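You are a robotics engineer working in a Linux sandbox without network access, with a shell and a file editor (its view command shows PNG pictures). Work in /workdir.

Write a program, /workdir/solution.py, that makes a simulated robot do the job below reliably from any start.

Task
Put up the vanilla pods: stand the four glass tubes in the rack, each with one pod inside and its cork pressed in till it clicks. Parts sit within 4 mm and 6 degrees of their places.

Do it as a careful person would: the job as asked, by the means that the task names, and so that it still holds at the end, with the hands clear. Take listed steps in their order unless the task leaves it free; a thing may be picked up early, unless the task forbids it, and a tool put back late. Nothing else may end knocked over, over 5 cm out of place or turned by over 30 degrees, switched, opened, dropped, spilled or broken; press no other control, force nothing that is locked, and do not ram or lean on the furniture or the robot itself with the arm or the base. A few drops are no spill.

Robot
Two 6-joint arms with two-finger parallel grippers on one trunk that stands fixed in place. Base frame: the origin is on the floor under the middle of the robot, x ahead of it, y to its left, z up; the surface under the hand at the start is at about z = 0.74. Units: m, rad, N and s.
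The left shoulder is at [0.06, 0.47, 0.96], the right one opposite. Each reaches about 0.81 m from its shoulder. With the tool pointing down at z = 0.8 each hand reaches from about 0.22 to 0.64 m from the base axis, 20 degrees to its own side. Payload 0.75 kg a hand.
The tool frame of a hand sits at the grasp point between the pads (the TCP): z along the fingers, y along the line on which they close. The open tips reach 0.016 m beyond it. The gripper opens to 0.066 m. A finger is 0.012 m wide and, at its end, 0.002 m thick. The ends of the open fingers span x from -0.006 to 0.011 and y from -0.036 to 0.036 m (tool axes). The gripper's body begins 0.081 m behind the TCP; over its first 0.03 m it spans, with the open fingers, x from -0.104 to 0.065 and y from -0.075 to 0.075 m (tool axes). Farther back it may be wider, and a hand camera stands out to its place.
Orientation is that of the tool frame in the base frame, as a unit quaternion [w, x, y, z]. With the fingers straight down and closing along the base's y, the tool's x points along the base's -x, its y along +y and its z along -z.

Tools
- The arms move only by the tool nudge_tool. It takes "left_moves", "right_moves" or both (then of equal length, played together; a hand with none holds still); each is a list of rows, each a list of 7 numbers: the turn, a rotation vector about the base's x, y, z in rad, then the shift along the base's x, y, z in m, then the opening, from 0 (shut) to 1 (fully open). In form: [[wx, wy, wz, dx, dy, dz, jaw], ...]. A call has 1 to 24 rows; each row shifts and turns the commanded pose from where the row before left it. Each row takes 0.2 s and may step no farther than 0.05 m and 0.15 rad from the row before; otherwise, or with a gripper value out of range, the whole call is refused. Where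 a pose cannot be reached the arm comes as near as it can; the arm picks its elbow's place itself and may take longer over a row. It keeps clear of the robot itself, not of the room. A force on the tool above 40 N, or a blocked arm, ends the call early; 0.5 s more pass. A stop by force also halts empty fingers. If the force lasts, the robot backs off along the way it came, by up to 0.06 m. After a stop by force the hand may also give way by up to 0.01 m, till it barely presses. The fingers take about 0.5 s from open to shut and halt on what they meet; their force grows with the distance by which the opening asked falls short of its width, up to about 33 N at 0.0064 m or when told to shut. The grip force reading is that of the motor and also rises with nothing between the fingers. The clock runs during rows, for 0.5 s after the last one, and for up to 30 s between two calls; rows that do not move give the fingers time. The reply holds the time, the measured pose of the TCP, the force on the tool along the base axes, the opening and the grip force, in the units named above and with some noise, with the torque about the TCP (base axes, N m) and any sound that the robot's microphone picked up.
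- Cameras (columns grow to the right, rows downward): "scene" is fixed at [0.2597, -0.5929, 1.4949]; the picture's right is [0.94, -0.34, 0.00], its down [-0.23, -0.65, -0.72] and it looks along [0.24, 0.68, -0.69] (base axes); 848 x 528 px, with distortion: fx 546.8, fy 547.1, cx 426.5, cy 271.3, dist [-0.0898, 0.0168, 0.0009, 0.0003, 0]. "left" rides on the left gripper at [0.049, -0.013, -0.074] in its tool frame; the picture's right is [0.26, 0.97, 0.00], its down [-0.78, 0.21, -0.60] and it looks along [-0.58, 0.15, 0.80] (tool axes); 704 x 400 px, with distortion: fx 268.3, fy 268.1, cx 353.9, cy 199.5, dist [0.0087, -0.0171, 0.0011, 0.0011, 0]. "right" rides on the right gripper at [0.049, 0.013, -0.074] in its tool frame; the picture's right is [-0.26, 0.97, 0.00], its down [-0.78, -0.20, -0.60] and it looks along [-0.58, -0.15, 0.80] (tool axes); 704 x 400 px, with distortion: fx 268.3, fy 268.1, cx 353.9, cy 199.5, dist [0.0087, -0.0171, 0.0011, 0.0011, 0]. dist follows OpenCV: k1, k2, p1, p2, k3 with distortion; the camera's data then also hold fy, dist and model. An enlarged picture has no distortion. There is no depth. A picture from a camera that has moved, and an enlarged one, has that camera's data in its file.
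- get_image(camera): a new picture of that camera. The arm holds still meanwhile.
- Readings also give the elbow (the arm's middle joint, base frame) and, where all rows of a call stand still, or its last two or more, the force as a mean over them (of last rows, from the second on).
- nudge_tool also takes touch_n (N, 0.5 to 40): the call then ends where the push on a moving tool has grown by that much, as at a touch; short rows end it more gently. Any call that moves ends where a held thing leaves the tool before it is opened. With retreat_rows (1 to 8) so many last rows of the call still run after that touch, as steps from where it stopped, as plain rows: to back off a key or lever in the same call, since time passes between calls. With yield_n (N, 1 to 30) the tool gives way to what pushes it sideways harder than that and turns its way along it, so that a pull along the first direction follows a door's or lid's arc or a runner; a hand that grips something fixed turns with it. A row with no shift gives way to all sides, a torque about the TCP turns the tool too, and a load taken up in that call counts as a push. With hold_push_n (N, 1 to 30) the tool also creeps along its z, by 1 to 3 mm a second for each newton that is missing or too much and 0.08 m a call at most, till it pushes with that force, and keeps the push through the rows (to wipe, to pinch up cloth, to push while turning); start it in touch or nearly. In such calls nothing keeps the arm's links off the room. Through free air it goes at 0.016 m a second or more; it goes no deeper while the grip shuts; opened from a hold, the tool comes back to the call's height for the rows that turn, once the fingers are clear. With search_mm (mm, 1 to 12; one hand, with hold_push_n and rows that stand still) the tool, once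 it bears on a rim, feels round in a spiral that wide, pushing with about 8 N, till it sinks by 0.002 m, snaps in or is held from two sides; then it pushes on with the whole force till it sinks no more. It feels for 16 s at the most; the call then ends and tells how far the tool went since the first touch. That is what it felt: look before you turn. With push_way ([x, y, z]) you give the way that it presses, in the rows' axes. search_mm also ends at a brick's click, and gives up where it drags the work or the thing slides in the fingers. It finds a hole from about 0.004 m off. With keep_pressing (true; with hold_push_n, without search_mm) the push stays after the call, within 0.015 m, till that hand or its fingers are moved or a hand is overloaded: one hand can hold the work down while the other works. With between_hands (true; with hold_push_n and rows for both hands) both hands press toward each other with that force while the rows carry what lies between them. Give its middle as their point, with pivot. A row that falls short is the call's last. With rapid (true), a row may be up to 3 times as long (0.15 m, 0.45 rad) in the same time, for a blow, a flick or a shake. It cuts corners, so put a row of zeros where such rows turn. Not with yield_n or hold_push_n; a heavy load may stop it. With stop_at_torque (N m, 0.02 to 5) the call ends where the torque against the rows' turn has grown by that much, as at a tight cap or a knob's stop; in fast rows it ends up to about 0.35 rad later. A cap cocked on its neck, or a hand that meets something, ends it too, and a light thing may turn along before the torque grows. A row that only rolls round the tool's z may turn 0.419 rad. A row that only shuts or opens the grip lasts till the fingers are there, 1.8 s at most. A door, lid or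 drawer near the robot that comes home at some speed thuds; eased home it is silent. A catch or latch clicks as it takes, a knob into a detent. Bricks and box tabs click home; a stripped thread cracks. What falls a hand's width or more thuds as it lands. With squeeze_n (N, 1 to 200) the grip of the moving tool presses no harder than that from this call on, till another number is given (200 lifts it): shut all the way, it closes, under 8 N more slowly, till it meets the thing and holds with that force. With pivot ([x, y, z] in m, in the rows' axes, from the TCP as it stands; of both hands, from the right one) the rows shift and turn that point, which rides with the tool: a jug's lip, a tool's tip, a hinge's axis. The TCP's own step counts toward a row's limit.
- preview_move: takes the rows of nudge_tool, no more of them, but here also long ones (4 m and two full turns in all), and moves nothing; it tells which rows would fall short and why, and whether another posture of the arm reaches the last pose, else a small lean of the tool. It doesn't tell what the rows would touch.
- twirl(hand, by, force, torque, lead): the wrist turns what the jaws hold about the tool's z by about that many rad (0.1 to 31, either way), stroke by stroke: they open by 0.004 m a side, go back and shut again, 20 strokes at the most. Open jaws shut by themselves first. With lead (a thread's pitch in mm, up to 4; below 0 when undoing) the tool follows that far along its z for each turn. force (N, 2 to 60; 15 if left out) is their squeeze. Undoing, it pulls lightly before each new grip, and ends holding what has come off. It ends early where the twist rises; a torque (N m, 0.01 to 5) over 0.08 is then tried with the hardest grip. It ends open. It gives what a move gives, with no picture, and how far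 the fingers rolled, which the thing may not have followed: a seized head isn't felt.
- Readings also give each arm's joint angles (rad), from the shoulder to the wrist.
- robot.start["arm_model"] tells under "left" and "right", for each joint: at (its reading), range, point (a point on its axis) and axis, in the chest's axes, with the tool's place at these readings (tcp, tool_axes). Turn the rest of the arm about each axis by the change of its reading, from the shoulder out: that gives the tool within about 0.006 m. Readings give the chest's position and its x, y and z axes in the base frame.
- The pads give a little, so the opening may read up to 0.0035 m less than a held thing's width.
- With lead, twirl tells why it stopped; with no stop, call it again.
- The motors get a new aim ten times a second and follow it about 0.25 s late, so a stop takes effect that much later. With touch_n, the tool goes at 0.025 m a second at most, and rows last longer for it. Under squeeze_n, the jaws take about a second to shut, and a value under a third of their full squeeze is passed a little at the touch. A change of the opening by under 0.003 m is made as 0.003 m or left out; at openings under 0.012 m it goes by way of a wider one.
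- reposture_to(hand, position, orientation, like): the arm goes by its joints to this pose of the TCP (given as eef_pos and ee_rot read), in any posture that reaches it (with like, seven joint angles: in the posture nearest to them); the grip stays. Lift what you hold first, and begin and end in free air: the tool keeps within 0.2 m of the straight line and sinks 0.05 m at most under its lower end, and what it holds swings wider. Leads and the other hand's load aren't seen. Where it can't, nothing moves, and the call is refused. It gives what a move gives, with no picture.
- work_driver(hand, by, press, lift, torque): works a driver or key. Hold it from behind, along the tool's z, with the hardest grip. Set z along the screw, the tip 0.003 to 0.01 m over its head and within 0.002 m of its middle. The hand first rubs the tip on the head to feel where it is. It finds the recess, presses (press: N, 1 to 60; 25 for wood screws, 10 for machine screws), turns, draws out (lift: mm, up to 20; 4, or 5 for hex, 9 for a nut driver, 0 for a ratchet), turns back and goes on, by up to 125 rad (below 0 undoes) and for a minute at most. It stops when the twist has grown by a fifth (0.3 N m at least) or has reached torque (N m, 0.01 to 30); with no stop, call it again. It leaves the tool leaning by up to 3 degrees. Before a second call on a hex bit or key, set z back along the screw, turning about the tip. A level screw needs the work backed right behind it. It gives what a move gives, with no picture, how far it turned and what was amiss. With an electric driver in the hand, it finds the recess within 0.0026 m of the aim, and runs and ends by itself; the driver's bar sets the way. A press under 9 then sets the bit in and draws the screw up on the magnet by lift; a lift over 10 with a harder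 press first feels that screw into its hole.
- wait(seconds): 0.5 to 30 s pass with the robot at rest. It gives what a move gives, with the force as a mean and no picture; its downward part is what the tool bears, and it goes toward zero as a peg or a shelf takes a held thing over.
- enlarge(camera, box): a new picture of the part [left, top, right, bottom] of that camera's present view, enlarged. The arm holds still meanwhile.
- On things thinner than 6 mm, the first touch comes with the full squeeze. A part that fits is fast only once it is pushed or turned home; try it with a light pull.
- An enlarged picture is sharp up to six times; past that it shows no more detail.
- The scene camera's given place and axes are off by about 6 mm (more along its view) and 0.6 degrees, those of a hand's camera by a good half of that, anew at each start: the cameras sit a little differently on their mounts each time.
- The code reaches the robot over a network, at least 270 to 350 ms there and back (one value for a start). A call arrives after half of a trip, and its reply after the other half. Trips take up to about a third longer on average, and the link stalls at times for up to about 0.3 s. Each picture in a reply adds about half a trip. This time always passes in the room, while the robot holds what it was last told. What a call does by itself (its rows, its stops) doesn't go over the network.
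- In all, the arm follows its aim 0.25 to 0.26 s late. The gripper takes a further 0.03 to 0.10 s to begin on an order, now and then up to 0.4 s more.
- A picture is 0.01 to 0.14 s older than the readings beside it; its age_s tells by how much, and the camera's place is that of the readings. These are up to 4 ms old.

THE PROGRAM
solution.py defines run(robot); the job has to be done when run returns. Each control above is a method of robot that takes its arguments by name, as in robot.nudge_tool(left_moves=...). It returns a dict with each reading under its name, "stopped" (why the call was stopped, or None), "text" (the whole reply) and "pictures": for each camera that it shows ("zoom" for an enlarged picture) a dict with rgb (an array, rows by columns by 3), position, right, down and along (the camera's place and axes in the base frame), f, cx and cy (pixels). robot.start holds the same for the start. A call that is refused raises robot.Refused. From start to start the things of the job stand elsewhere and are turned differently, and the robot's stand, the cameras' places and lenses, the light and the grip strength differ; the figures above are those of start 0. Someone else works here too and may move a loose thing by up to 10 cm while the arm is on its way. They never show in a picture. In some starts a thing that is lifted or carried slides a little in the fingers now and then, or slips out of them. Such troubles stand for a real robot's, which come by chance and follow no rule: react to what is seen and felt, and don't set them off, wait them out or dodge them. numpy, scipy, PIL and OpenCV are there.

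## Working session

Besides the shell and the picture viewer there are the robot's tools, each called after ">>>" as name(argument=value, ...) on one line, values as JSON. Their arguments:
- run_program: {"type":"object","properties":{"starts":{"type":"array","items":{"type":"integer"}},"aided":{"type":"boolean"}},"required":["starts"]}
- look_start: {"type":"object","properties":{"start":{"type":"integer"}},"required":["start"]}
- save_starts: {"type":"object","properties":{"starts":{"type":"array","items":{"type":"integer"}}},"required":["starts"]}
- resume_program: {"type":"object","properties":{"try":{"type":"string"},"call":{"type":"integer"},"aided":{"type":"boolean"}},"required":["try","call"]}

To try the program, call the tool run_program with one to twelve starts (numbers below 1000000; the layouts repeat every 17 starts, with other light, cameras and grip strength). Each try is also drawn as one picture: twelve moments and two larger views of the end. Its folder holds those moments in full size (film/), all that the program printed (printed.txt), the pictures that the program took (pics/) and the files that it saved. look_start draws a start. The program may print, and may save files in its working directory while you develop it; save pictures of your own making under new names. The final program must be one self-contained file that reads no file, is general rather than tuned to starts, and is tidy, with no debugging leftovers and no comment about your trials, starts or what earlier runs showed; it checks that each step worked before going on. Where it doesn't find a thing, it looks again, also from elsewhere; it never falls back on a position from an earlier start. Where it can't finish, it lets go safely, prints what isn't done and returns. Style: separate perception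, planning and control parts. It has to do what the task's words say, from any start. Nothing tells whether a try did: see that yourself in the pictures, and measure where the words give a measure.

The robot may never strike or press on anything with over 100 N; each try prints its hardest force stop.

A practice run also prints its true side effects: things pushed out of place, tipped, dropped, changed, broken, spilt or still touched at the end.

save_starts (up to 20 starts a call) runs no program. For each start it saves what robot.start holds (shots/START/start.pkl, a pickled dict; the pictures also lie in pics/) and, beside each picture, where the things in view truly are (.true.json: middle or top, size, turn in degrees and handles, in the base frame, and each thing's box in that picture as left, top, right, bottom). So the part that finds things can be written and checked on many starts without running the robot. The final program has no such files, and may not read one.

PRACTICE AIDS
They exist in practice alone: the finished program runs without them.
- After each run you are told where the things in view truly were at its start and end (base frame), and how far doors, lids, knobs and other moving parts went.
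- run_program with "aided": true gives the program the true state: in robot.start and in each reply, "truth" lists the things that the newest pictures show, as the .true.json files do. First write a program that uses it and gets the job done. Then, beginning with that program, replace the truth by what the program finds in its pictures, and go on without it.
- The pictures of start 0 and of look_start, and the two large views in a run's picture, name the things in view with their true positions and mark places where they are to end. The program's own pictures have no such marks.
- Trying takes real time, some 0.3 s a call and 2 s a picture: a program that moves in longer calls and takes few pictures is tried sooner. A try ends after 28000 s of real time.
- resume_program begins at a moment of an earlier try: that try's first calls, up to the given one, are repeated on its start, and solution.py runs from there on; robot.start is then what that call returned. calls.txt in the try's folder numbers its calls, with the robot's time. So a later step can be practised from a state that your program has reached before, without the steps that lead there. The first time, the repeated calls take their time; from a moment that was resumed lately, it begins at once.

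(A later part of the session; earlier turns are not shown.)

```bash
cd /workdir; cat src/c_plan.py
```

```text
# =============================================================================
# Planning: clearance, paths, grasps, viewpoints, the way of the rack
# =============================================================================

def block(pose, low, high):
    """A solid: inverse pose of its middle, half sizes, and whether it is round."""
    low, high = np.array(low, float), np.array(high, float)
    return inverse(pose @ shift((low + high) / 2)), (high - low) / 2, False


def cylinder(pose, radius, low, high):
    return inverse(pose @ shift((low + high) / 2 * UP)), np.array([radius, (high - low) / 2]), True


def part_solids(kind, pose):
    half = LENGTH[kind] / 2
    if kind == "cork":
        return [cylinder(pose, RADIUS[kind], 0, half), cylinder(pose, PLUG_RADIUS, -half, 0)]
    return [cylinder(pose, RADIUS[kind], -half, half)]


def fixture_solids(name, place, bare=False):
    """The solids of a fixture; `bare` leaves out the lips of its rests and its rings."""
    pose = flat_pose(*place)
    if name == "rack":
        return [block(pose, (-a, -b, 0), (a, b, top))
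                for (a, b), top in ((RACK_FOOT_HALF, BOARD_TOP), (RACK_BLOCK_HALF, RACK_TOP))]
    a, b = BOARD_HALF[name]
    solids = [block(pose, (-a, -b, 0), (a, b, BOARD_TOP))]
    if name == "tube board":
        return solids + [block(pose, (x - 0.005, -0.11, TABLE), (x + 0.005, 0.11, TABLE + (0.015 if bare else 0.024)))
                         for x in (-0.054, 0.054)]
    solids += [block(pose, (x - 0.004, -0.09, TABLE), (x + 0.004, 0.09, TABLE + (0.021 if bare else 0.027)))
               for x in (0.0, 0.07)]
    return solids + [cylinder(pose @ shift(ring), 0.0135, -0.022, 0) for ring in RINGS if not bare]


def rack_block(world):
    a, b = RACK_BLOCK_HALF
    return block(flat_pose(*world.fixtures["rack"]), (-a, -b, TABLE), (a, b, RACK_TOP))


def arm_solids(arm, q, opening):
    tool, bones = arm.tool(q), arm.bones(q)
    solids = [block(tool, piece.min(0), piece.max(0)) for piece in hand_pieces(opening)[2:]]
    for side, (near, far) in itertools.product((-1, 1), ((0.016, -0.005), (-0.005, -0.03), (-0.03, -0.078))):
        corners = np.vstack([finger_slice(side, opening, z) for z in (near, far)])
        solids.append(block(tool, corners.min(0), corners.max(0)))
    return solids + [cylinder(axis_pose(a, b - a), 0.045, -0.045, np.linalg.norm(b - a) + 0.035)
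                     for a, b in zip(bones, bones[1:])]


TABLE_TOP = block(np.eye(4), (-2, -2, -1), (2, 2, TABLE))
LEAFLET = [block(np.eye(4), (0.73, -0.2, -1), (2, 0.32, 0.79)), block(np.eye(4), (0.765, -0.2, -1), (2, 0.4, 1.03))]
ROOM = [TABLE_TOP, *LEAFLET,
        block(np.eye(4), (-2, -2, -1), (0.20, 2, 0.835)),  # the robot's stand, and the arms' bases on it
        *(cylinder(shift(Arm(name).shoulder), 0.06, -0.15, 0.04) for name in SIDES),
        block(np.eye(4), (0.85, -2, -1), (2, 2, 3)),       # window
        block(np.eye(4), (-2, 0.66, -1), (2, 2, 3))]       # wall


def world_solids(world, without=()):
    """The room, the fixtures and the parts, but for the parts and fixture names left out."""
    solids = list(ROOM)
    for name, place in world.fixtures.items():
        if name not in without:
            solids += fixture_solids(name, place)
    for part in world.loose:
        if part not in without:
            solids += part_solids(part.kind, part.pose)
    for hole, kinds in enumerate(world.filled):
        for kind in kinds & {"tube", "cork"}:
            solids += part_solids(kind, world.seat(kind, hole))
    return solids


def gap(points, solids):
    """Signed distance from each point to the nearest solid."""
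    flat = points.reshape(-1, 3).astype(np.float32).T
    nearest = np.full(flat.shape[1], 1.0, np.float32)
    for pose, half, is_round in solids:
        local = np.abs(pose[:3, :3].astype(np.float32) @ flat + pose[:3, 3:].astype(np.float32))
        if is_round:
            local = np.stack([np.sqrt(local[0] ** 2 + local[1] ** 2), local[2]])
        local -= half[:, None].astype(np.float32)
        outside = np.sqrt((np.maximum(local, 0) ** 2).sum(0))
        np.minimum(nearest, outside + np.minimum(local.max(0), 0), out=nearest)
    return nearest.reshape(points.shape[:-1])


def clearance(arm, q, opening, solids, held=None):
    """Least room left round the arm in each posture; far from the fingertips more is asked for."""
    points = np.vstack(hand_pieces(opening))
    padding = np.clip(-0.1 * points[:, 2], 0, 0.008)
    bulk = points[:, 2] < -0.07
    tool, bones = arm.tool(q), arm.bones(q)
    hand = carry(tool, points)
    room = (gap(hand, solids) - padding).min(-1)
    share = np.linspace(0, 1, 8)[:, None]
    forearm = bones[..., 1:2, :] * (1 - share) + bones[..., 2:, :] * share
    room = np.minimum(room, gap(forearm, solids).min(-1) - 0.045)
    own = np.linalg.norm(hand[..., bulk, None, :] - forearm[..., None, 2:6, :], axis=-1).min((-1, -2))
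    room = np.where(own < 0.05, np.minimum(room, own - 0.05), room)
    if held is not None:
        half, radius = LENGTH[held.kind] / 2, RADIUS[held.kind]
        core = spine(held.kind, 12) * (1 - radius / half)
        room = np.minimum(room, gap(carry(tool @ held.pose, core), solids).min(-1) - radius)
    return room


def joint_line(a, b, step=0.05):
    return np.linspace(a, b, int(np.abs(b - a).max() / step) + 2)


def tool_line(arm, start, goal, step=0.005):
    """Postures that take the tool straight from one pose to another."""
    spin = turn_between(start, goal)
    count = int(max(distance(start, goal) / step, np.linalg.norm(spin) / 0.06)) + 2
    share = np.linspace(0, 1, count)[:, None]
    poses = twist(share * np.r_[0, 0, 0, spin]) @ start
    poses[:, :3, 3] = start[:3, 3] + share * (goal[:3, 3] - start[:3, 3])
    return arm.solve(poses)


def plan_path(arm, start, goal, opening, solids, held=None):
    """Corner postures of a free path, or None. It keeps 3 cm off things except near its ends."""
    ends = np.array([start, goal])
    end_room = clearance(arm, ends, opening, solids, held)
    end_points = arm.tool(ends)[:, :3, 3]

    def is_free(a, b):
        line = joint_line(a, b)
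        away = np.linalg.norm(arm.tool(line)[:, None, :3, 3] - end_points, axis=-1)
        needed = np.minimum(0.03, (end_room - 0.003 + 0.15 * away).min(-1))
        return all((clearance(arm, line[k::4], opening, solids, held) >= needed[k::4]).all()
                   for k in (2, 0, 1, 3) if k < len(line))

    if is_free(start, goal):
        return [goal]
    random = np.random.default_rng(0)
    between = start + random.choice([0, 0, 0.3, 0.5, 0.7, 1, 1], (400, 1)) * (goal - start)
    offsets = random.normal(0, 0.05, (400, 3)) + random.uniform(0.02, 0.2, (400, 1)) * UP
    vias = np.vstack([arm.solve(shift(offsets) @ arm.tool(between)),
                      between + random.normal(0, 0.3, (400, 6))])
    vias = vias[joint_margin(vias) > 0]
    vias = vias[clearance(arm, vias, opening, solids, held) > 0.035]
    weights = np.array([3, 3, 2, 1, 1, 0.5])
    length = sum(np.linalg.norm((vias - end) * weights, axis=1) for end in ends)
    from_start, to_goal = [], []
    for via in vias[np.argsort(length)][:120]:
        first, second = is_free(start, via), is_free(via, goal)
        if first and second:
            return [via, goal]
        pairs = [(via, b) for b in to_goal[:3]] if first else [(a, via) for a in from_start[:3] if second]
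        for a, b in pairs:
            if is_free(a, b):
                return [a, b, goal]
        from_start += [via] * first
        to_goal += [via] * second
    return None


@dataclass(frozen=True)
class Handling:
    """How a kind of part is taken and put in place."""
    heights: tuple     # places along its axis where it may be gripped, the best first
    angles: tuple      # degrees between the fingers and the part's downward direction
    best_angle: float
    depth: float       # how far beyond the TCP its axis is held
    leeway: float      # least gap between the fingertips and what it lies on
    opening: float     # of the fingers, to take it
    squeeze: float
    release: float     # height of its middle when it is let go; None: with the fingers at the mouth
    entry: float       # height of its middle when it is about to enter


HANDLING = {
    "tube": Handling((0.02, 0.03, 0.005), tuple(range(65, 120, 5)), 90, 0.005, 0.003, 0.042, 20,
                     SEAT["tube"], RACK_TOP + LENGTH["tube"] / 2),
    "pod": Handling((0.05, 0.018, -0.005), tuple(range(50, 131, 5)), 80, 0.007, 0.0005, 0.024, 8,
                    None, MOUTH + LENGTH["pod"] / 2),
    "cork": Handling((0.0065,), tuple(range(0, 175, 6)), 20, 0.007, 0.003, 0.041, 30,
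                     MOUTH, MOUTH + LENGTH["cork"] / 2)}
HOVER = 0.015     # gap under a part that waits above its place
STANDOFF = 0.06   # from where the open hand goes straight to a part
POD_CANT = 0.024  # by which a pod leans when it is let go


def lifted(tools, height):
    return shift(np.multiply.outer(height, UP)) @ tools


def withdrawn(tools, length=STANDOFF):
    """Tool poses drawn straight back along the fingers."""
    return tools @ shift(-length * UP)


def poised(tools, length=STANDOFF):
    """Tool poses on the way to picks, which leads down halfway between the fingers and the vertical."""
    return tools @ shift(length * unit(tools[..., 2, :3] * [1, 0, 1] - UP))


def station_cost(arm, stages):
    """Cost of each of some ways to do a step; infinite where it cannot be done.

    A stage is (tool poses, opening, solids, held part, room wanted).
    """
    postures = [arm.solve(tools) for tools, *_ in stages]
    cost = np.zeros(postures[0].shape[:-1])
    for q in postures:
        margin = joint_margin(q)
        jump = np.abs(q - postures[0]).max(-1)
        cost = np.maximum(cost, np.where((margin > 0) & (jump < 1.2), np.exp(-np.abs(margin) / 0.15), np.inf))
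    for q, (tools, opening, solids, held, wanted) in zip(postures, stages):
        live = np.isfinite(cost)
        if live.any():
            carried = held and Part(held.kind, np.broadcast_to(held.pose, tools.shape)[live])
            room = clearance(arm, q[live], opening, solids, carried)
            cost[live] += np.where(room > 0, 2 * np.maximum(0, 1 - room / wanted) ** 2, np.inf)
    return cost


def pick_cost(arm, tools, kind, solids):
    stages = ((tools, 0.006), (poised(tools, 0.02), 0.006), (poised(tools), 0.015), (lifted(tools, STANDOFF), 0.015))
    return station_cost(arm, [(poses, HANDLING[kind].opening, solids, None, room) for poses, room in stages])


def raised(tools, kind, floor):
    """Picks that are raised off the floor under a part, as far as still gives a hold; and what that costs."""
    handling = HANDLING[kind]
    spread, shut = (carry(tools, FINGERTIP + box_points([-0.005, 0.005], [-half, half], [0]))[..., 2].min(-1)
                    for half in (handling.opening / 2 + 0.002, 0.0))
    axis = np.maximum(carry(tools, np.array([[PAD_X, 0, handling.depth]]))[..., 0, 2], floor + 0.003)
    lift = np.maximum(np.minimum(floor + handling.leeway - spread, axis - shut - 0.002), 0)
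    return lifted(tools, lift), (lift / 0.008) ** 2


def floor_under(part, world):
    """Height of what a part rests on: the table, a board or, for a cork, a ring that must not be gripped with it."""
    levels = np.array([TABLE, BOARD_TOP] + [RINGS[0, 2] - 0.001] * (part.kind == "cork"))
    probes = part.pose[:3, 3] * [1, 1, 0] + np.outer(levels - 0.002, UP)
    return levels[gap(probes, world_solids(World(world.fixtures))) < 0].max()


def release_height(kind, in_hand):
    """Height of a part's middle when it is let go in its place."""
    if HANDLING[kind].release is not None:
        return np.full(in_hand.shape[:-2], HANDLING[kind].release)
    tips = carry(inverse(in_hand), finger_slice(1, 0, 0.016))
    roots = carry(inverse(in_hand), finger_slice(1, 0, -0.022))
    return MOUTH + 0.006 - np.minimum(tips[..., 2], roots[..., 2]).min(-1)


def rise(held, gap):
    """How far a held part is above where it is let go, when there is a gap between it and its hole."""
    return HANDLING[held.kind].entry + gap - release_height(held.kind, held.pose)


def place_poses(world, kind, hole, in_hand, spin):
    """Tool poses that hold a part where it is let go, turned about the vertical by the spins."""
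    x, y, _ = world.seat(kind, hole)[:3, 3]
    return lifted(flat_pose(x, y, spin), release_height(kind, in_hand)) @ inverse(in_hand)


def canted(tool, pod):
    """The tool pose with a pod's foot swung away from its bow; it tips toward the bow and so rests more centred."""
    top = pod.pose @ shift(LENGTH["pod"] / 2 * UP)
    return tool @ top @ turn(0, -POD_CANT) @ inverse(top)


def place_cost(arm, tools, held, solids):
    width = 2 * RADIUS[held.kind]
    leaving = [(withdrawn(tools, length), width + 0.012, solids, None, room)
               for length, room in ((0, 0.008), (0.025, 0.008), (STANDOFF, 0.015))]
    cost = station_cost(arm, leaving + [(lifted(tools, rise(held, HOVER)), width, solids, held, 0.012)])
    entered = rise(held, 0) / LENGTH[held.kind]
    return np.where(entered > 0.125, cost + (np.maximum(0.24 - entered, 0) / 0.05) ** 2, np.inf)


def grips_at(kind, heights, angles):
    """Grips across a part's axis, as tool poses in its frame, with the index of the height and the angle of each."""
    rank, angle, flip = grid(range(len(heights)), angles, (0, np.pi))
    return (shift(np.outer(heights, UP)[rank]) @ turn(1, np.pi - np.radians(angle)) @ turn(2, flip)
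            @ shift([-PAD_X, 0, -HANDLING[kind].depth])), rank, angle


def grips_for(kind):
    """The grips with which a part can be put in place, and what each one costs."""
    handling = HANDLING[kind]
    grips, rank, angle = grips_at(kind, handling.heights, handling.angles)
    return grips, 0.5 * rank + ((angle - handling.best_angle) / (25 if kind == "tube" else 70)) ** 2


def rated_picks(arm, world, part, tools):
    """For each row of tool poses that take a part, the best one and its cost."""
    tools, cost = raised(tools, part.kind, floor_under(part, world))
    cost += pick_cost(arm, tools, part.kind, world_solids(world, [part]))
    cost += 6 * tools[..., 2, 1] ** 2 + 5 * max(0.0, 0.45 - part.score)
    for miss in world.misses:
        cost += 2 / (1 + (((tools - miss) / [1, 1, 1, 0.03]) ** 2).sum((-1, -2)))
    return tools[np.arange(len(tools)), cost.argmin(1)], cost.min(1)


def square_picks(arm, world, part, grips):
    """For each grip, the best tool pose that takes the part with it, and its cost."""
    level = np.arctan2(part.pose[2, 1], part.pose[2, 0])
    return rated_picks(arm, world, part, part.pose @ turn(2, level + SPINS) @ grips[:, None])


def skew_picks(arm, world, part):
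    """Tool poses and costs for a lying tube or pod that the shutting fingers may swing about the vertical."""
    kind, solids, plans = part.kind, world_solids(world, [part]), []
    spins = turn(2, np.arctan2(-part.pose[2, 1], -part.pose[2, 0]) + np.radians(np.arange(-42, 43, 7)))
    for height, skew in zip(*grid(np.linspace(-0.38, 0.38, 7) * LENGTH[kind], np.radians([0, -20, 20, -40, 40]))):
        pivot = carry(part.pose, height * UP[None])[0]
        swung = shift(pivot) @ turn(2, np.linspace(0, skew, 7)) @ shift(-pivot) @ part.pose
        room = gap(carry(swung, spine(kind, 20)), solids).min(1)
        if room.min() > min(room[0], RADIUS[kind]) - 0.001:
            grips = grips_at(kind, [height], range(30, 151, 8))[0]
            tools, cost = rated_picks(arm, world, part, swung[-1] @ spins @ grips[:, None])
            plans.append((tools, cost + 3 * skew ** 2 + 3 * tools[:, 2, 0] ** 2 + (height / 0.08) ** 2))
    return [np.concatenate(column) for column in zip(*plans)]


def in_fingers(pick, part):
    """Pose of a part in the tool frame, once the fingers have shut on it and swung it square to their pads."""
    in_hand, pads = inverse(pick) @ part.pose, np.array([PAD_X, 0, HANDLING[part.kind].depth])
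    return least_motion(axis_pose(pads, in_hand[:3, 2]), axis_pose(pads, in_hand[:3, 2] * [1, 0, 1])) @ in_hand


def best_places(arm, world, kind, hole, in_hand, solids):
    """For each pose in the hand, the best tool pose that puts the part in place, and its cost."""
    held = np.repeat(in_hand, len(SPINS), 0)
    tools = place_poses(world, kind, hole, held, np.tile(SPINS, len(in_hand)))
    cost = place_cost(arm, tools, Part(kind, held), solids).reshape(len(in_hand), -1)
    return tools.reshape(cost.shape + (4, 4))[np.arange(len(in_hand)), cost.argmin(1)], cost.min(1)


def plan_transfer(arm, world, part, hole):
    """Cost and pick pose of the best way to bring a loose part straight to its place."""
    grips, cost = grips_for(part.kind)
    picks, picking = square_picks(arm, world, part, grips)
    cost = cost + picking
    live = np.isfinite(cost)
    if live.any():
        cost[live] += best_places(arm, world, part.kind, hole, inverse(grips[live]),
                                  world_solids(world, [part]))[1]
    return cost.min(), picks[cost.argmin()]


def lying_poses(kind):
    """Poses in which a part may be laid on the free table."""
    x, y, heading, tilt = grid((0.28, 0.34, 0.40), (-0.32, -0.24, -0.16, 0.22, 0.32, 0.42), SPINS[::4],
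                               np.radians([0, 64, 90, 105, 180] if kind == "cork" else [90]))
    height = TABLE + 0.001 + RADIUS[kind] * np.sin(tilt) + LENGTH[kind] / 2 * np.abs(np.cos(tilt))
    return shift(np.column_stack([x, y, height])) @ turn(2, heading) @ turn(1, tilt)


def level_grips(arm, poses, kind, grips, solids):
    """Tool poses [pose, grip] that hold parts on the table from above, and their costs."""
    level = np.arctan2(grips[:, 0, 1], grips[:, 1, 1])
    tools = poses[:, None] @ turn(2, np.array([level, level + np.pi]))[:, None] @ grips
    tools = np.where((tools[0, ..., 2, 2] < tools[1, ..., 2, 2] + 0.01)[..., None, None], tools[0], tools[1])
    tools, cost = raised(tools, kind, TABLE)
    return tools, cost + pick_cost(arm, tools, kind, solids)


def plan_laying(arm, world, kind, grips, hole):
    """For each grip, the tool pose and cost of laying a part down where it is easy to bring to its hole."""
    solids = world_solids(world)
    poses = lying_poses(kind)
    poses = poses[gap(carry(poses, spine(kind, 5)), solids[1:]).min(-1) > RADIUS[kind] + 0.025]
    tools, cost = level_grips(arm, poses, kind, grips, solids)
    later, onward = grips_for(kind)
    onward = onward + best_places(arm, world, kind, hole, inverse(later), solids)[1]
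    live = np.isfinite(onward)
    onward = (level_grips(arm, poses, kind, later[live], solids)[1] + onward[live]).min(1, initial=8.0)
    cost += (onward + 4 * np.abs(poses[:, 2, 2]))[:, None]
    return tools[cost.argmin(0), np.arange(len(grips))], cost.min(0)


def plan_relay(arm, world, part, hole):
    """Cost and pick pose of the best way to lay an awkward part down anew."""
    if part.kind == "cork" or abs(part.pose[2, 2]) > 0.7:
        picks, cost = square_picks(arm, world, part, grips_for(part.kind)[0])
    else:
        picks, cost = skew_picks(arm, world, part)
    best = np.argsort(cost)[:60]
    picks, cost, live = picks[best], cost[best], np.isfinite(cost[best])
    if live.any():
        grips = inverse(np.array([in_fingers(pick, part) for pick in picks[live]]))
        cost[live] += plan_laying(arm, world, part.kind, grips, hole)[1]
    return cost.min(), picks[cost.argmin()]


def plan_pick(arms, world, parts, hole):
    """The best arm, part and pick pose, or None; a part that can go straight to the hole comes first."""
    best, lowest = None, np.inf
    for planner in (plan_transfer, plan_relay):
        for arm, part in itertools.product(arms, parts) if lowest > 5 else ():
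            cost, pick = planner(arm, world, part, hole)
            if cost < lowest:
                best, lowest = (arm, part, pick), cost
    return best


def plan_press(arm, world, hole):
    """Cost and tool pose of the best way to set the shut fingertips on top of a cork."""
    lean, heading, roll = grid(np.radians([0, 10, 20, 30, 40]), SPINS[::2], SPINS[::4])
    top = world.seat("cork", hole) @ shift(LENGTH["cork"] / 2 * UP)
    tools = top @ turn(2, heading) @ turn(1, np.pi - lean) @ turn(2, roll) @ shift(-FINGERTIP)
    solids = world_solids(world)
    cost = station_cost(arm, [(lifted(tools, height), 0.0, solids, None, room)
                              for height, room in ((0.008, 0.002), (STANDOFF, 0.02))])
    cost += 4 * lean ** 2 + 3 * tools[:, 2, 0] ** 2
    return cost.min(), tools[cost.argmin()]


RACK_GOAL = np.array([0.385, 0.025, -0.22])  # where both hands reach over all holes
RACK_SLACK = np.array([0.03, 0.04, 0.28])
RACK_GYRATION = 0.059


def rack_offset(places):
    """How far the rack is from its goal; up to one is near enough."""
    offset = places - RACK_GOAL
    offset[..., 2] = (offset[..., 2] + np.pi / 2) % np.pi - np.pi / 2
    return np.linalg.norm(offset / RACK_SLACK, axis=-1)


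def trail(place, handles, paths, steering):
    """Places of the rack as a point of its long axis is drawn along each path and steered by so many rad a metre."""
    yaws = [np.full(len(paths), place[2])]
    for step in np.diff(paths, axis=1).transpose(1, 2, 0):
        across = step[1] * np.cos(yaws[-1]) - step[0] * np.sin(yaws[-1])
        yaws.append(yaws[-1] + across * handles / (handles ** 2 + RACK_GYRATION ** 2) + steering * np.hypot(*step))
    yaws = np.array(yaws).T
    return np.dstack([paths - handles[:, None, None] * np.dstack([np.cos(yaws), np.sin(yaws)]), yaws])


def drag_routes(world, count=16000):
    """Handles, rack places and costs of ways to slide the rack toward its goal, the best first."""
    random, place = np.random.default_rng(0), world.fixtures["rack"]
    kinds = np.column_stack(grid([-0.092, -0.06, -0.03, 0.0, 0.03, 0.06, 0.092], [0.5, 1.0]))
    group = random.integers(len(kinds), size=count)
    handles, extent = kinds[group].T
    start = place[:2] + np.outer(handles, [np.cos(place[2]), np.sin(place[2])])
    goal = RACK_GOAL[:2] + np.outer(handles * random.choice([-1, 1], count), [1, RACK_GOAL[2]])
    end = start + extent[:, None] * (goal - start) + random.normal(0, 0.025, (count, 2))
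    bend = (start + end) / 2 + random.normal(0, 0.25, (count, 2)) * np.linalg.norm(end - start, axis=1)[:, None]
    share = np.linspace(0, 1, 13)[:, None]
    paths = (1 - share) ** 2 * start[:, None] + 2 * share * (1 - share) * bend[:, None] + share ** 2 * end[:, None]
    steering = random.uniform(-4, 4, count)
    places = trail(place, handles, paths, steering)
    length = np.linalg.norm(np.diff(paths, axis=1), axis=2).sum(1)
    cost = (rack_offset(places[:, -1]) ** 2 + 2 * length + 0.3 * np.abs(np.diff(places[..., 2])).sum(1)
            + 0.03 * steering ** 2)

    def leading(number):
        return np.concatenate([np.argsort(np.where(group == k, cost, np.inf))[:number] for k in range(len(kinds))])

    live = leading(200)
    cost[np.setdiff1d(np.arange(count), live)] = np.inf
    poses = flat_pose(*places[live].transpose(2, 0, 1))
    fixed = world_solids(World(world.fixtures), ["rack"])[1:]
    parts = [solid for part in world.loose for solid in part_solids(part.kind, part.pose)]
    for solids, level, weight in ((fixed, TABLE - 0.05, 10.0), (parts, TABLE + 0.006, 0.5)):
        room = gap(carry(poses, rectangle_edges(RACK_FOOT_HALF, level, 13)[0]), solids).min(-1)
        cost[live] += weight * np.clip((np.minimum(room[:, :1], 0.02) - room) / 0.02, 0, 2).max(1) ** 2
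    return [(handles[k], places[k], cost[k]) for k in sorted(leading(6), key=cost.__getitem__)]


def plan_drag(arms, world):
    """Arm, rack places and tool poses that slide the rack nearer, gripped across its block; or None."""
    lean, flip = grid(np.radians(np.arange(-70, 71, 10)), (0, np.pi))
    best, lowest = None, rack_offset(world.fixtures["rack"]) ** 2 + 0.5
    around = world_solids(World(world.fixtures, world.loose), ["rack"])
    own = world_solids(World({"rack": world.fixtures["rack"]}, [], world.filled))
    for (handle, places, cost), arm in itertools.product(drag_routes(world), arms):
        if cost > lowest or rack_offset(places[-1]) > rack_offset(places[0]) - 0.5:
            continue
        grips = (shift([handle, 0, RACK_TOP - 0.014]) @ turn(1, np.pi - lean) @ turn(2, flip)
                 @ shift([-PAD_X, 0, -0.008]))
        tools = flat_pose(*places.T) @ grips[:, None]
        q = arm.solve(np.concatenate([tools, poised(tools[:, [0, -1]])], 1))
        margin = joint_margin(q).min(1)
        stretch = np.exp(-np.abs(q[..., 2].min(1) - JOINT_LOW[2]) / 0.2)  # it makes the joints' friction read as force
        total = cost + 0.3 * lean ** 2 + np.exp(-np.abs(margin) / 0.1) + 1.5 * stretch
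        total[(margin < 0.04) | (np.abs(np.diff(q[:, :-2], axis=1)).max((1, 2)) > 0.5)] = np.inf
        for k in np.argsort(total)[:4]:
            if (total[k] < lowest and clearance(arm, q[k], FULL_OPENING, around).min() > 0.008
                    and clearance(arm, q[k, [0, -2]], FULL_OPENING, own).min() > -0.003):
                best, lowest = (arm, places, tools[k]), total[k]
    return best


def sight(eye, points, solids):
    """Whether each of the points is in plain sight of each eye [..., 3]."""
    way = eye[..., None, :] - points
    steps = np.minimum(0.022 + 0.012 * np.arange(24) * (1 + np.arange(24) / 16),
                       np.linalg.norm(way, axis=-1, keepdims=True))
    rays = points[:, None] + unit(way)[..., None, :] * steps[..., None]
    return gap(rays, solids).min(-1) > 0.002


def framed(arm, q, points):
    """Whether each of the points is in the picture of the hand's camera, and not behind its fingers."""
    in_tool = carry(inverse(arm.tool(q)), points)
    in_camera, way = carry(inverse(arm.mount), in_tool), in_tool - arm.mount[:3, 3]
    return (np.abs(in_camera[..., :2]) < [1.2, 0.68] * in_camera[..., 2:]).all(-1) & (way[..., 0] > -0.48 * way[..., 2])


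def plan_views(arm, q, points, solids, steepness, random):
    """Postures from which a hand's camera sees the points; they look from different sides."""
    middle = points.mean(0)
    reach, heading, slope, roll = grid((0.16, 0.21, 0.26, 0.32), SPINS[::2],
                                       np.radians([12, 25, 38, 52, 66]), SPINS[::4])
    gaze = shift(middle) @ turn(2, heading) @ turn(1, np.pi / 2 + slope) @ turn(2, roll) @ shift(-np.outer(reach, UP))
    postures = arm.solve(gaze @ turn(1, 0.22) @ shift(-arm.mount[:3, 3]))
    live = np.flatnonzero(joint_margin(postures) > 0.05)
    live = live[clearance(arm, postures[live], 0.0, solids) > 0.035]
    seen = framed(arm, postures[live], points) & sight(gaze[live, :3, 3], points, solids)
    cost = (4 * reach[live] + 2 * (slope[live] - steepness) ** 2 + 6 * (1 - seen.mean(1))
            + random.uniform(0, 0.3, len(live)))
    best = np.argsort(cost)[:1000]
    postures, heading, cost = postures[live[best]], heading[live[best]], cost[best]
    if len(best) < 2:
        return postures
    travel, alike = cdist(postures, postures, "chebyshev"), np.cos(heading[:, None] - heading)
    pairs = (cost + 0.15 * np.abs(postures - q).max(1))[:, None] + cost + 0.15 * travel + 3 * alike ** 2
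    chosen = list(np.unravel_index((pairs + 9 * (travel == 0)).argmin(), pairs.shape))
    while len(chosen) < min(7, len(best)):
        repeats = (3 * np.maximum(alike[chosen], 0) ** 30 + 9 * (travel[chosen] == 0)).sum(0)
        chosen.append((cost + 0.3 * travel[chosen[0]] + repeats).argmin())
    return postures[chosen]


WORK_AREA = box_points(np.linspace(0.2, 0.73, 8), np.linspace(-0.52, 0.65, 14), [TABLE])
SURVEY_AREAS = [box_points(np.linspace(x - 0.14, x + 0.14, 3), np.linspace(y - 0.2, y + 0.2, 4), [TABLE + 0.02])
                for x in (0.57, 0.34) for y in (0.43, 0.07, -0.29)]


def plan_rest(arm, eye):
    """A folded posture that hides little of the table from the eye."""
    postures = np.radians([[yaw, -45, 132, 0, 72, 0] for yaw in (0, 25, -20, 50, -45, -75)])
    postures = postures[clearance(arm, postures, FULL_OPENING, world_solids(World())) > 0.02]
    seen = [sight(eye, WORK_AREA, arm_solids(arm, q, FULL_OPENING)).mean() for q in postures]
    return postures[np.argmax(np.array(seen) - 0.01 * np.abs(postures[:, 0]))]


# Postures, in degrees, from which each hand's camera sees the boards and the rack in varied ways.
CALIBRATION_POSTURES = {
    "left": [[-19, -14, 146, 90, 33, 60], [3, 53, 40, 38, 86, 156], [7, 32, 79, 49, 66, 141],
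             [47, 33, 81, -37, 56, 69], [44, 4, 128, -63, 29, 86], [22, 46, 48, -14, 101, -17],
             [15, 44, 67, 54, 77, -53], [37, 43, 48, -13, 84, -158], [65, 36, 80, -57, 76, -115],
             [63, 20, 95, -63, 48, -112]],
    "right": [[-10, -11, 140, 60, 47, -74], [27, 49, 51, 33, 70, -160], [43, 1, 105, -21, 38, -141],
              [60, 51, 33, -36, 80, -146], [50, 37, 49, -35, 86, -163], [72, 43, 58, -59, 76, -100],
              [28, 55, 46, 59, 63, 48], [12, 48, 57, 64, 77, 99], [76, 48, 55, -46, 68, 87],
              [60, 17, 112, -64, 39, 93]]}
```

```bash
cd /workdir; cat src/e_job.py
```

```text
# =============================================================================
# The job
# =============================================================================

STAGES = (*KINDS, "click")
GRIP_WIDTH = {"tube": (0.019, 0.027), "pod": (0.002, 0.011), "cork": (0.022, 0.031)}
PARALLAX = 0.35  # the least at which views tell a place well
PATIENCE = 6  # setbacks after which a task is given up


class Job:
    """Works through the tasks (stage, hole) and looks at everything anew after each stage and each setback."""

    def __init__(self, robot):
        self.rig, self.world = Rig(robot), World()
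        self.hands = list(self.rig.hands.values())
        self.rests = {hand: plan_rest(hand.arm, self.rig.camera_pose("scene")[:3, 3]) for hand in self.hands}
        self.random = np.random.default_rng(0)
        self.setbacks = collections.Counter()
        self.surveyed_at = None  # the stage that was due at the last survey
        self.drags_left = 8
        self.tries_left = 0      # to put the held part in as it is gripped

    # ------------------------------------------------------------------ looking

    def park(self, hands, solids):
        for hand in hands:
            hand.jaw = 0.0
            self.rig.travel(hand, self.rests[hand], solids)

    def calibrate(self):
        """Find the boards and the rack, and learn from them where the hands and cameras truly are."""
        for carrier in [self.rig.scene] + [hand.arm for hand in self.hands]:
            carrier.errors[:] = 0
        solids = ROOM + [block(np.eye(4), (0.3, -1, 0), (1, 1, 0.82))]
        self.park(self.hands[::-1], solids)
        views = [self.rig.look("scene", area) for area in [None] + SURVEY_AREAS[:3]]
        for hand in self.hands:
            for posture in np.radians(CALIBRATION_POSTURES[hand.name]):
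                self.rig.travel(hand, posture, solids)
                views.append(self.rig.look(hand.name))
            self.park([hand], solids)
        fixtures = find_fixtures(views)
        if len(fixtures) < len(FIXTURE_RANGE):
            raise Setback("the rack or a board is not in sight")
        if not calibrate(views, fixtures):
            raise Setback("the pictures do not agree with each other")
        balance_colours(views, fixtures)
        self.world.fixtures = fixtures

    def viewpoints(self, hand, points, steepness, busy=()):
        """Postures from which a hand sees the points, clear of the other arm and of the busy solids."""
        solids = world_solids(self.world) + self.rig.solids_of(self.rig.other(hand)) + list(busy)
        return plan_views(hand.arm, hand.q, points, solids, steepness, self.random)

    def look_from(self, hand, postures, area, usable=None):
        """Views of an area from the postures in turn, until two usable ones are from different sides."""
        hand.jaw, views = 0.0, []
        for posture in postures:
            if parallax(views, area) < PARALLAX:
                with contextlib.suppress(NoPath):
                    self.rig.travel(hand, posture, world_solids(self.world))
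                    views += filter(usable, self.rig.look_with([hand.name], area))
        return views

    def look_round(self, hand, points, steepness, area):
        """Views of an area from different sides, aimed at the points, by a hand that is parked afterwards."""
        views = self.look_from(hand, self.viewpoints(hand, points, steepness), area)
        self.park([hand], world_solids(self.world))
        return views

    def survey(self):
        """With the arms out of the way, find everything anew."""
        world, free_hand = self.world, next(hand for hand in self.hands if not hand.held)
        self.park(self.hands, world_solids(world))
        whole = [self.rig.look("scene")]
        world.fixtures = {name: follow_fixture(whole, name, place) for name, place in world.fixtures.items()}
        area = rack_outline(world.fixtures["rack"], MOUTH + 0.02)
        views = self.rig.look_with(["scene"], area)
        rack = refit_rack(views, world.fixtures["rack"])
        if rack is None:
            others = self.look_round(free_hand, area, 1.0, WORK_AREA)
            rack = refit_rack(others, follow_fixture(others, "rack", world.fixtures["rack"])) if others else None
        if rack is None:
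            raise Setback("the rack is not in sight")
        world.fixtures["rack"] = rack
        views += [view for each in SURVEY_AREAS for view in self.rig.look_with(["scene"], each)]
        if any(world.filled):
            heights = RACK_TOP + np.array([0.02, 0.07, 0.12])
            points = np.vstack([world.column(hole, heights) for hole in range(len(HOLES))])
            views += self.look_round(free_hand, points, 0.6, area)
        update_world(world, views, [hand.held.kind for hand in self.hands if hand.held])
        self.surveyed_at = self.next_task()[0]

    def search(self, kind):
        """Look for loose parts of a kind with the hands' cameras, area by area, until one is clearly seen."""
        world = self.world
        places = [part.pose[:3, 3] for part in world.loose if part.kind == kind] or [world.seat(kind, 0)[:3, 3]]
        for area in sorted(SURVEY_AREAS, key=lambda area: np.linalg.norm(area.mean(0) - places, axis=1).min()):
            hand = self.rig.hands["left" if area[:, 1].mean() > 0 else "right"]
            views = self.rig.look_with(["scene"], area) + self.look_round(hand, area, 1.0, area)
            guesses = [part for part in world.loose if part.kind == kind and within(part.pose[:3, 3], area)]
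            found = find_loose(mask_views(views, world), kind, world.fixtures, area, [part.pose for part in guesses])
            eye = views[0].pose[:3, 3]
            found = weigh_doubts([part for part in found if part.score > CLEAR_FIT], world, eye)
            world.loose = found + [part for part in world.loose if part not in guesses
                                   and not any(part.kind == kind and overlap(part, each, eye) for each in found)]
            if found and found[0].score > GOOD_FIT:
                return

    # ------------------------------------------------------------------ taking hold

    def make_room(self, hand, tool):
        """Park the other arm if it is near to where this one is to go."""
        other = self.rig.other(hand)
        if clearance(hand.arm, hand.arm.solve(tool), 0.04, self.rig.solids_of(other)) < 0.06:
            self.park([other], world_solids(self.world))

    @staticmethod
    def take_hold(hand, pick, squeeze, widths):
        """Bring the open fingers round a thing and shut them on it."""
        hand.slide(poised(pick, 0.028))
        hand.settle(poised(pick, 0.028), tolerance=0.0015)
        hand.slide(pick, 0.008, strain=0)
        if distance(hand.pose, pick) < 0.011:
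            hand.settle(pick)
        if distance(hand.pose, pick) > 0.004:
            raise Setback("the fingers met something on their way")
        hand.grip(0, squeeze)
        if not widths[0] < hand.opening < widths[1]:
            raise Setback("the fingers did not get hold")

    def draw_rack(self):
        """Draw the rack toward where both hands reach over it. Returns whether there was a way."""
        plan = plan_drag([hand.arm for hand in self.hands], self.world) if self.drags_left else None
        if plan is None:
            return False
        self.drags_left -= 1
        arm, places, tools = plan
        hand = self.rig.hands[arm.name]
        hand.jaw = 1.0
        self.rig.travel(hand, arm.solve(poised(tools[0])), world_solids(self.world))
        seen = refit_rack(self.rig.look_with(["scene", hand.name], rack_outline(places[0])), places[0])
        if seen is None or np.abs((seen - places[0]) * [1, 1, 0.1]).max() > 0.006:
            raise Setback("the rack is not where it was seen")
        with hand.way_back(hand.pose, FULL_OPENING):
            self.take_hold(hand, flat_pose(*seen) @ inverse(flat_pose(*places[0])) @ tools[0], 33, (0.05, 0.064))
        try:
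            hand.haul(lifted(tools[1:], 0.002))
        finally:
            self.world.fixtures["rack"] = places[np.argmin([distance(hand.pose, tool) for tool in tools])]
            hand.relax()
            hand.grip(FULL_OPENING)
            hand.slide(poised(hand.pose), strain=0)
        return True

    def choose(self, kind, hole):
        """The hand, the part and the pick pose to go on with."""
        enough = (CLEAR_FIT, GOOD_FIT, 1.0)[min(self.setbacks[kind, hole], 2)]
        if not any(part.kind == kind and part.score > enough for part in self.world.loose):
            self.park(self.hands, world_solids(self.world))
            self.search(kind)
        parts = [part for part in self.world.loose if part.kind == kind]
        plan = plan_pick([hand.arm for hand in self.hands], self.world, parts, hole)
        if plan is None:
            self.world.doubted += parts
            raise Setback(f"no {kind} is within reach" if parts else f"no loose {kind} is in sight")
        arm, part, pick = plan
        return self.rig.hands[arm.name], part, pick

    def approach(self, hand, part, pick, hole):
        """Go near to a loose part and look at it. Returns the pick pose for where it truly lies."""
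        hand.jaw = HANDLING[part.kind].opening / FULL_OPENING
        for _ in range(4):
            self.make_room(hand, pick)
            self.rig.travel(hand, hand.arm.solve(poised(pick)), world_solids(self.world))
            views = self.rig.look_with(["scene", hand.name], surround(part, 0.03))
            seen = refit_loose(mask_views(views, self.world), part, self.world.fixtures)
            if seen is None:
                self.world.doubted.append(part)
                raise Setback(f"the {part.kind} is not where it was seen")
            moved, motion = end_distance(part, seen.pose), least_motion(part.pose, seen.pose)
            part.pose, part.score = seen.pose, seen.score
            others = world_solids(self.world, [part])
            if moved < 0.004 and np.isfinite(pick_cost(hand.arm, (motion @ pick)[None], part.kind, others)[0]):
                return motion @ pick
            plan = plan_pick([hand.arm], self.world, [part], hole)
            if plan is None:
                raise Setback(f"the {part.kind} is not within reach")
            pick = plan[2]
            if distance(hand.pose, poised(pick)) < 0.01 and np.linalg.norm(turn_between(hand.pose, pick)) < 0.2:
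                return pick
        raise Setback(f"the {part.kind} is seen in a new place each time")

    def fetch(self, kind, hole):
        """Take a loose part and lift it."""
        hand, part, pick = self.choose(kind, hole)
        handling = HANDLING[kind]
        try:
            pick = self.approach(hand, part, pick, hole)
            with hand.way_back(poised(pick), handling.opening):
                self.take_hold(hand, pick, handling.squeeze, GRIP_WIDTH[kind])
            hand.held, self.tries_left = Part(kind, in_fingers(pick, part)), 4
            self.world.loose.remove(part)
            with hand.way_back(lifted(pick, STANDOFF)):
                hand.slide(lifted(pick, STANDOFF))
            self.check_hold(hand)
        except Setback:
            self.world.misses.append(pick)
            raise

    @staticmethod
    def still_holds(hand):
        if hand.held and hand.opening < GRIP_WIDTH[hand.held.kind][0] / 2:
            hand.held = None
        return hand.held is not None

    def check_hold(self, hand):
        if not self.still_holds(hand):
            raise Setback("the part slipped out of the fingers")

    @staticmethod
    def let_go(hand, retreat):
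        """Open the fingers and take them away, by a function of the pose and the distance."""
        opening = 2 * RADIUS[hand.held.kind] + 0.012
        near, away = retreat(hand.pose, 0.025), retreat(hand.pose, STANDOFF)
        hand.held = None
        with hand.way_back(away, opening):
            hand.grip(opening)
            hand.slide(near, 0.008)
            hand.slide(away)

    def lay_down(self, hand, hole):
        """Lay the held part on the free table."""
        kind = hand.held.kind
        tools, cost = plan_laying(hand.arm, self.world, kind, inverse(hand.held.pose)[None], hole)
        if not np.isfinite(cost[0]):
            raise Setback(f"there is no place to lay the {kind} down")
        self.make_room(hand, tools[0])
        self.rig.travel(hand, hand.arm.solve(lifted(tools[0], STANDOFF)), world_solids(self.world))
        self.check_hold(hand)
        with hand.way_back(hand.pose):
            hand.slide(lifted(tools[0], 0.008))
            hand.settle(lifted(tools[0], 0.008))
            hand.slide(tools[0], 0.004, strain=0)
        self.world.loose.append(Part(kind, hand.pose @ hand.held.pose))
        self.let_go(hand, poised)

    def set_down(self, hand):
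        """Lower the held part to just above what is under it, and let go."""
        tools = lifted(hand.pose, -np.arange(0, 0.3, 0.003))
        postures = hand.arm.solve(tools)
        room = clearance(hand.arm, postures, hand.opening, world_solids(self.world), hand.held)
        free = np.logical_and.accumulate((joint_margin(postures) > 0) & (room > 0.002))
        hand.slide(tools[max(0, free.sum() - 1)], 0.008, strain=0)
        self.let_go(hand, poised)

    # ------------------------------------------------------------------ putting in place

    def plan_place(self, hand, hole):
        """Tool pose at which the held part is let go in its place, or None."""
        held = hand.held
        tools, cost = best_places(hand.arm, self.world, held.kind, hole, held.pose[None], world_solids(self.world))
        return tools[0] if np.isfinite(cost[0]) else None

    def sight_held(self, hand, hole, place):
        """Hold the part above its place and measure it against that place from several sides."""
        world, held, watcher = self.world, hand.held, self.rig.other(hand)
        hover, entry = lifted(place, rise(held, HOVER)), HANDLING[held.kind].entry - LENGTH[held.kind] / 2
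        points = world.column(hole, np.r_[entry - 0.03 * (held.kind != "tube"), entry + 0.004,
                                          entry + HOVER + np.linspace(0, 0.8, 4) * LENGTH[held.kind]])
        busy = [solid for tool in (hover, place, withdrawn(place))
                for solid in arm_solids(hand.arm, hand.arm.solve(tool), 0.04)]
        postures = self.viewpoints(watcher, points, 0.4, busy)
        watcher.jaw = 0.0
        self.rig.travel(watcher, next(iter(postures), self.rests[watcher]), world_solids(world))
        self.rig.travel(hand, hand.arm.solve(hover), world_solids(world))
        hand.settle(hover, foot(held))
        self.check_hold(hand)
        target = Part("tube", world.seat("tube", hole))
        area = np.vstack([surround(Part(held.kind, hover @ held.pose), 0.025), surround(target, 0.03)])
        usable = functools.partial(register, world=world, kind=held.kind, hole=hole)
        views = self.look_from(watcher, postures, area, usable)
        views += filter(usable, self.rig.look_with(["scene"], area))
        if len(views) < 2:
            raise Setback("the place is not seen where it was")
        seen = refit_held(views, held, hand.pose)
        if seen is None:
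            raise Setback(f"the {held.kind} is not seen in the fingers")
        hand.held = seen

    def aim(self, hand, hole):
        """Bring the held part right above its hole. Returns the tool pose that puts it in."""
        for _ in range(3):
            place = self.plan_place(hand, hole)
            if place is None:
                raise Setback(f"the {hand.held.kind} cannot be put in as it is held")
            self.sight_held(hand, hole, place)
            held = hand.held
            seen = Part(held.kind, hand.pose @ held.pose)
            goal = shift(self.world.column(hole, [HANDLING[held.kind].entry + HOVER])[0])
            place = lifted(least_motion(seen.pose, goal) @ hand.pose, -rise(held, HOVER))
            cost = place_cost(hand.arm, place[None], held, world_solids(self.world))[0]
            if end_distance(seen, goal) < 0.009 and np.isfinite(cost):
                return place
        raise Setback(f"the {hand.held.kind} does not come to rest above its hole")

    def lower(self, hand, place):
        """Bring the held part down into its hole. Returns whether it has entered; if not, it is lifted again."""
        held = hand.held
        hover, near, inside = (lifted(place, max(0.0, rise(held, gap))) for gap in (HOVER, 0.005, -0.014))
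        with hand.way_back(hover):
            hand.slide(near, 0.006)
            hand.settle(near, foot(held), 0.0007)
            hand.slide(inside, 0.004, strain=0)
            if hand.pose[2, 3] > inside[2, 3] + 0.006:
                hand.slide(hover, strain=0)
                return False
            if distance(inside, place) > 0.002:
                hand.slide(canted(place, held) if held.kind == "pod" else place, 0.008, strain=0)
        return True

    def put_in(self, hand, hole):
        """One try at putting the held part in its place."""
        kind, snaps = hand.held.kind, self.rig.snaps
        self.tries_left -= 1
        if not self.lower(hand, self.aim(hand, hole)):
            return
        self.let_go(hand, withdrawn)
        self.world.filled[hole] |= {kind, "click"} if kind == "cork" and self.rig.snaps > snaps else {kind}
        area = surround(Part("tube", self.world.seat("tube", hole)), 0.03)
        views = hide_behind_rack(self.rig.look_with(["scene", self.rig.other(hand).name], area), self.world)
        if kind not in find_contents(views, self.world, hole):
            raise Setback(f"the {kind} is not seen in its place")

    def press(self, hole):
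        """Press a cork home with the shut fingertips, harder and harder until it clicks."""
        plans = [plan_press(hand.arm, self.world, hole) for hand in self.hands]
        order = np.argsort([cost for cost, _ in plans])[:sum(np.isfinite(cost) for cost, _ in plans)]
        if not len(order):
            raise Setback("the cork is not within reach")
        best = order[self.setbacks["click", hole] % len(order)]
        hand, touch, seat = self.hands[best], plans[best][1], Part("cork", self.world.seat("cork", hole))
        hand.jaw = 0.0
        self.make_room(hand, touch)
        self.rig.travel(hand, hand.arm.solve(lifted(touch, STANDOFF)), world_solids(self.world))
        cork = fit_seated(self.rig.look_with(["scene", hand.name], surround(seat, 0.03)), "cork", seat.pose)
        if cork.score < FAINT_FIT:
            raise Setback("the cork is not seen in its place")
        touch, snaps = cork.pose @ inverse(seat.pose) @ touch, self.rig.snaps
        try:
            hand.slide(lifted(touch, 0.008))
            hand.settle(lifted(touch, 0.008), FINGERTIP, 0.0015)
            hand.slide(touch, 0.004, strain=0)
            for force in range(8, 37, 4):
                if self.rig.snaps == snaps:
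                    hand.follow([hand.arm.solve(touch)], strain=hand.strain_for(-force * UP, FINGERTIP))
        finally:
            if self.rig.snaps > snaps:
                self.world.filled[hole].add("click")
            hand.relax()
            hand.slide(lifted(touch, STANDOFF), strain=0)
        if self.rig.snaps == snaps:
            raise Setback("the cork did not click")

    # ------------------------------------------------------------------ the whole

    def open_tasks(self):
        """What is still to do, stage by stage and the farthest hole first."""
        holes = range(len(HOLES))
        if self.world.fixtures:
            holes = sorted(holes, key=lambda hole: -self.world.seat("tube", hole)[0, 3])
        return [(stage, hole) for stage in STAGES for hole in holes if stage not in self.world.filled[hole]]

    def next_task(self):
        """The first open task that can be done and is not given up, or (None, None)."""
        return next(((stage, hole) for stage, hole in self.open_tasks() if self.setbacks[stage, hole] < PATIENCE
                     and self.world.filled[hole] == set(STAGES[:STAGES.index(stage)])), (None, None))

    def advance(self):
        """Take the next step. Returns whether there was one."""
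        stage, hole = self.next_task()
        holder = next((hand for hand in self.hands if hand.held), None)
        slack = 2 if any(self.world.filled) and self.setbacks[stage, hole] < 3 else 1
        if holder:
            if holder.held.kind == stage and self.tries_left > 0 and self.plan_place(holder, hole) is not None:
                self.put_in(holder, hole)
            else:
                self.lay_down(holder, hole or 0)
                self.survey()
        elif stage != self.surveyed_at:
            self.survey()
        elif stage is None:
            return False
        elif rack_offset(self.world.fixtures["rack"]) > slack and self.draw_rack():
            self.survey()
        elif stage == "click":
            self.press(hole)
        else:
            self.fetch(stage, hole)
        return True

    def work(self):
        for _ in range(4 * PATIENCE):
            try:
                for hand in self.hands:
                    self.still_holds(hand)
                if not self.world.fixtures:
                    self.calibrate()
                self.survey()
                while self.advance():
                    pass
                return
            except Setback as setback:
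                print(f"Setback: {setback}.")
                self.setbacks[self.next_task()] += 1

    def wind_up(self):
        """Leave the hands empty and clear, and tell what is not done."""
        for hand in self.hands:
            with contextlib.suppress(Setback):
                if self.still_holds(hand):
                    self.lay_down(hand, 0)
            with contextlib.suppress(Setback):
                if self.still_holds(hand):
                    self.set_down(hand)
                self.park([hand], world_solids(self.world))
        for stage, hole in self.open_tasks():
            print(f"Not done: {stage} at hole {hole + 1}.")
        if not self.open_tasks():
            print("All four tubes stand in the rack, each with a pod inside and its cork clicked in.")


def run(robot):
    job = Job(robot)
    try:
        job.work()
    finally:
        job.wind_up()
```

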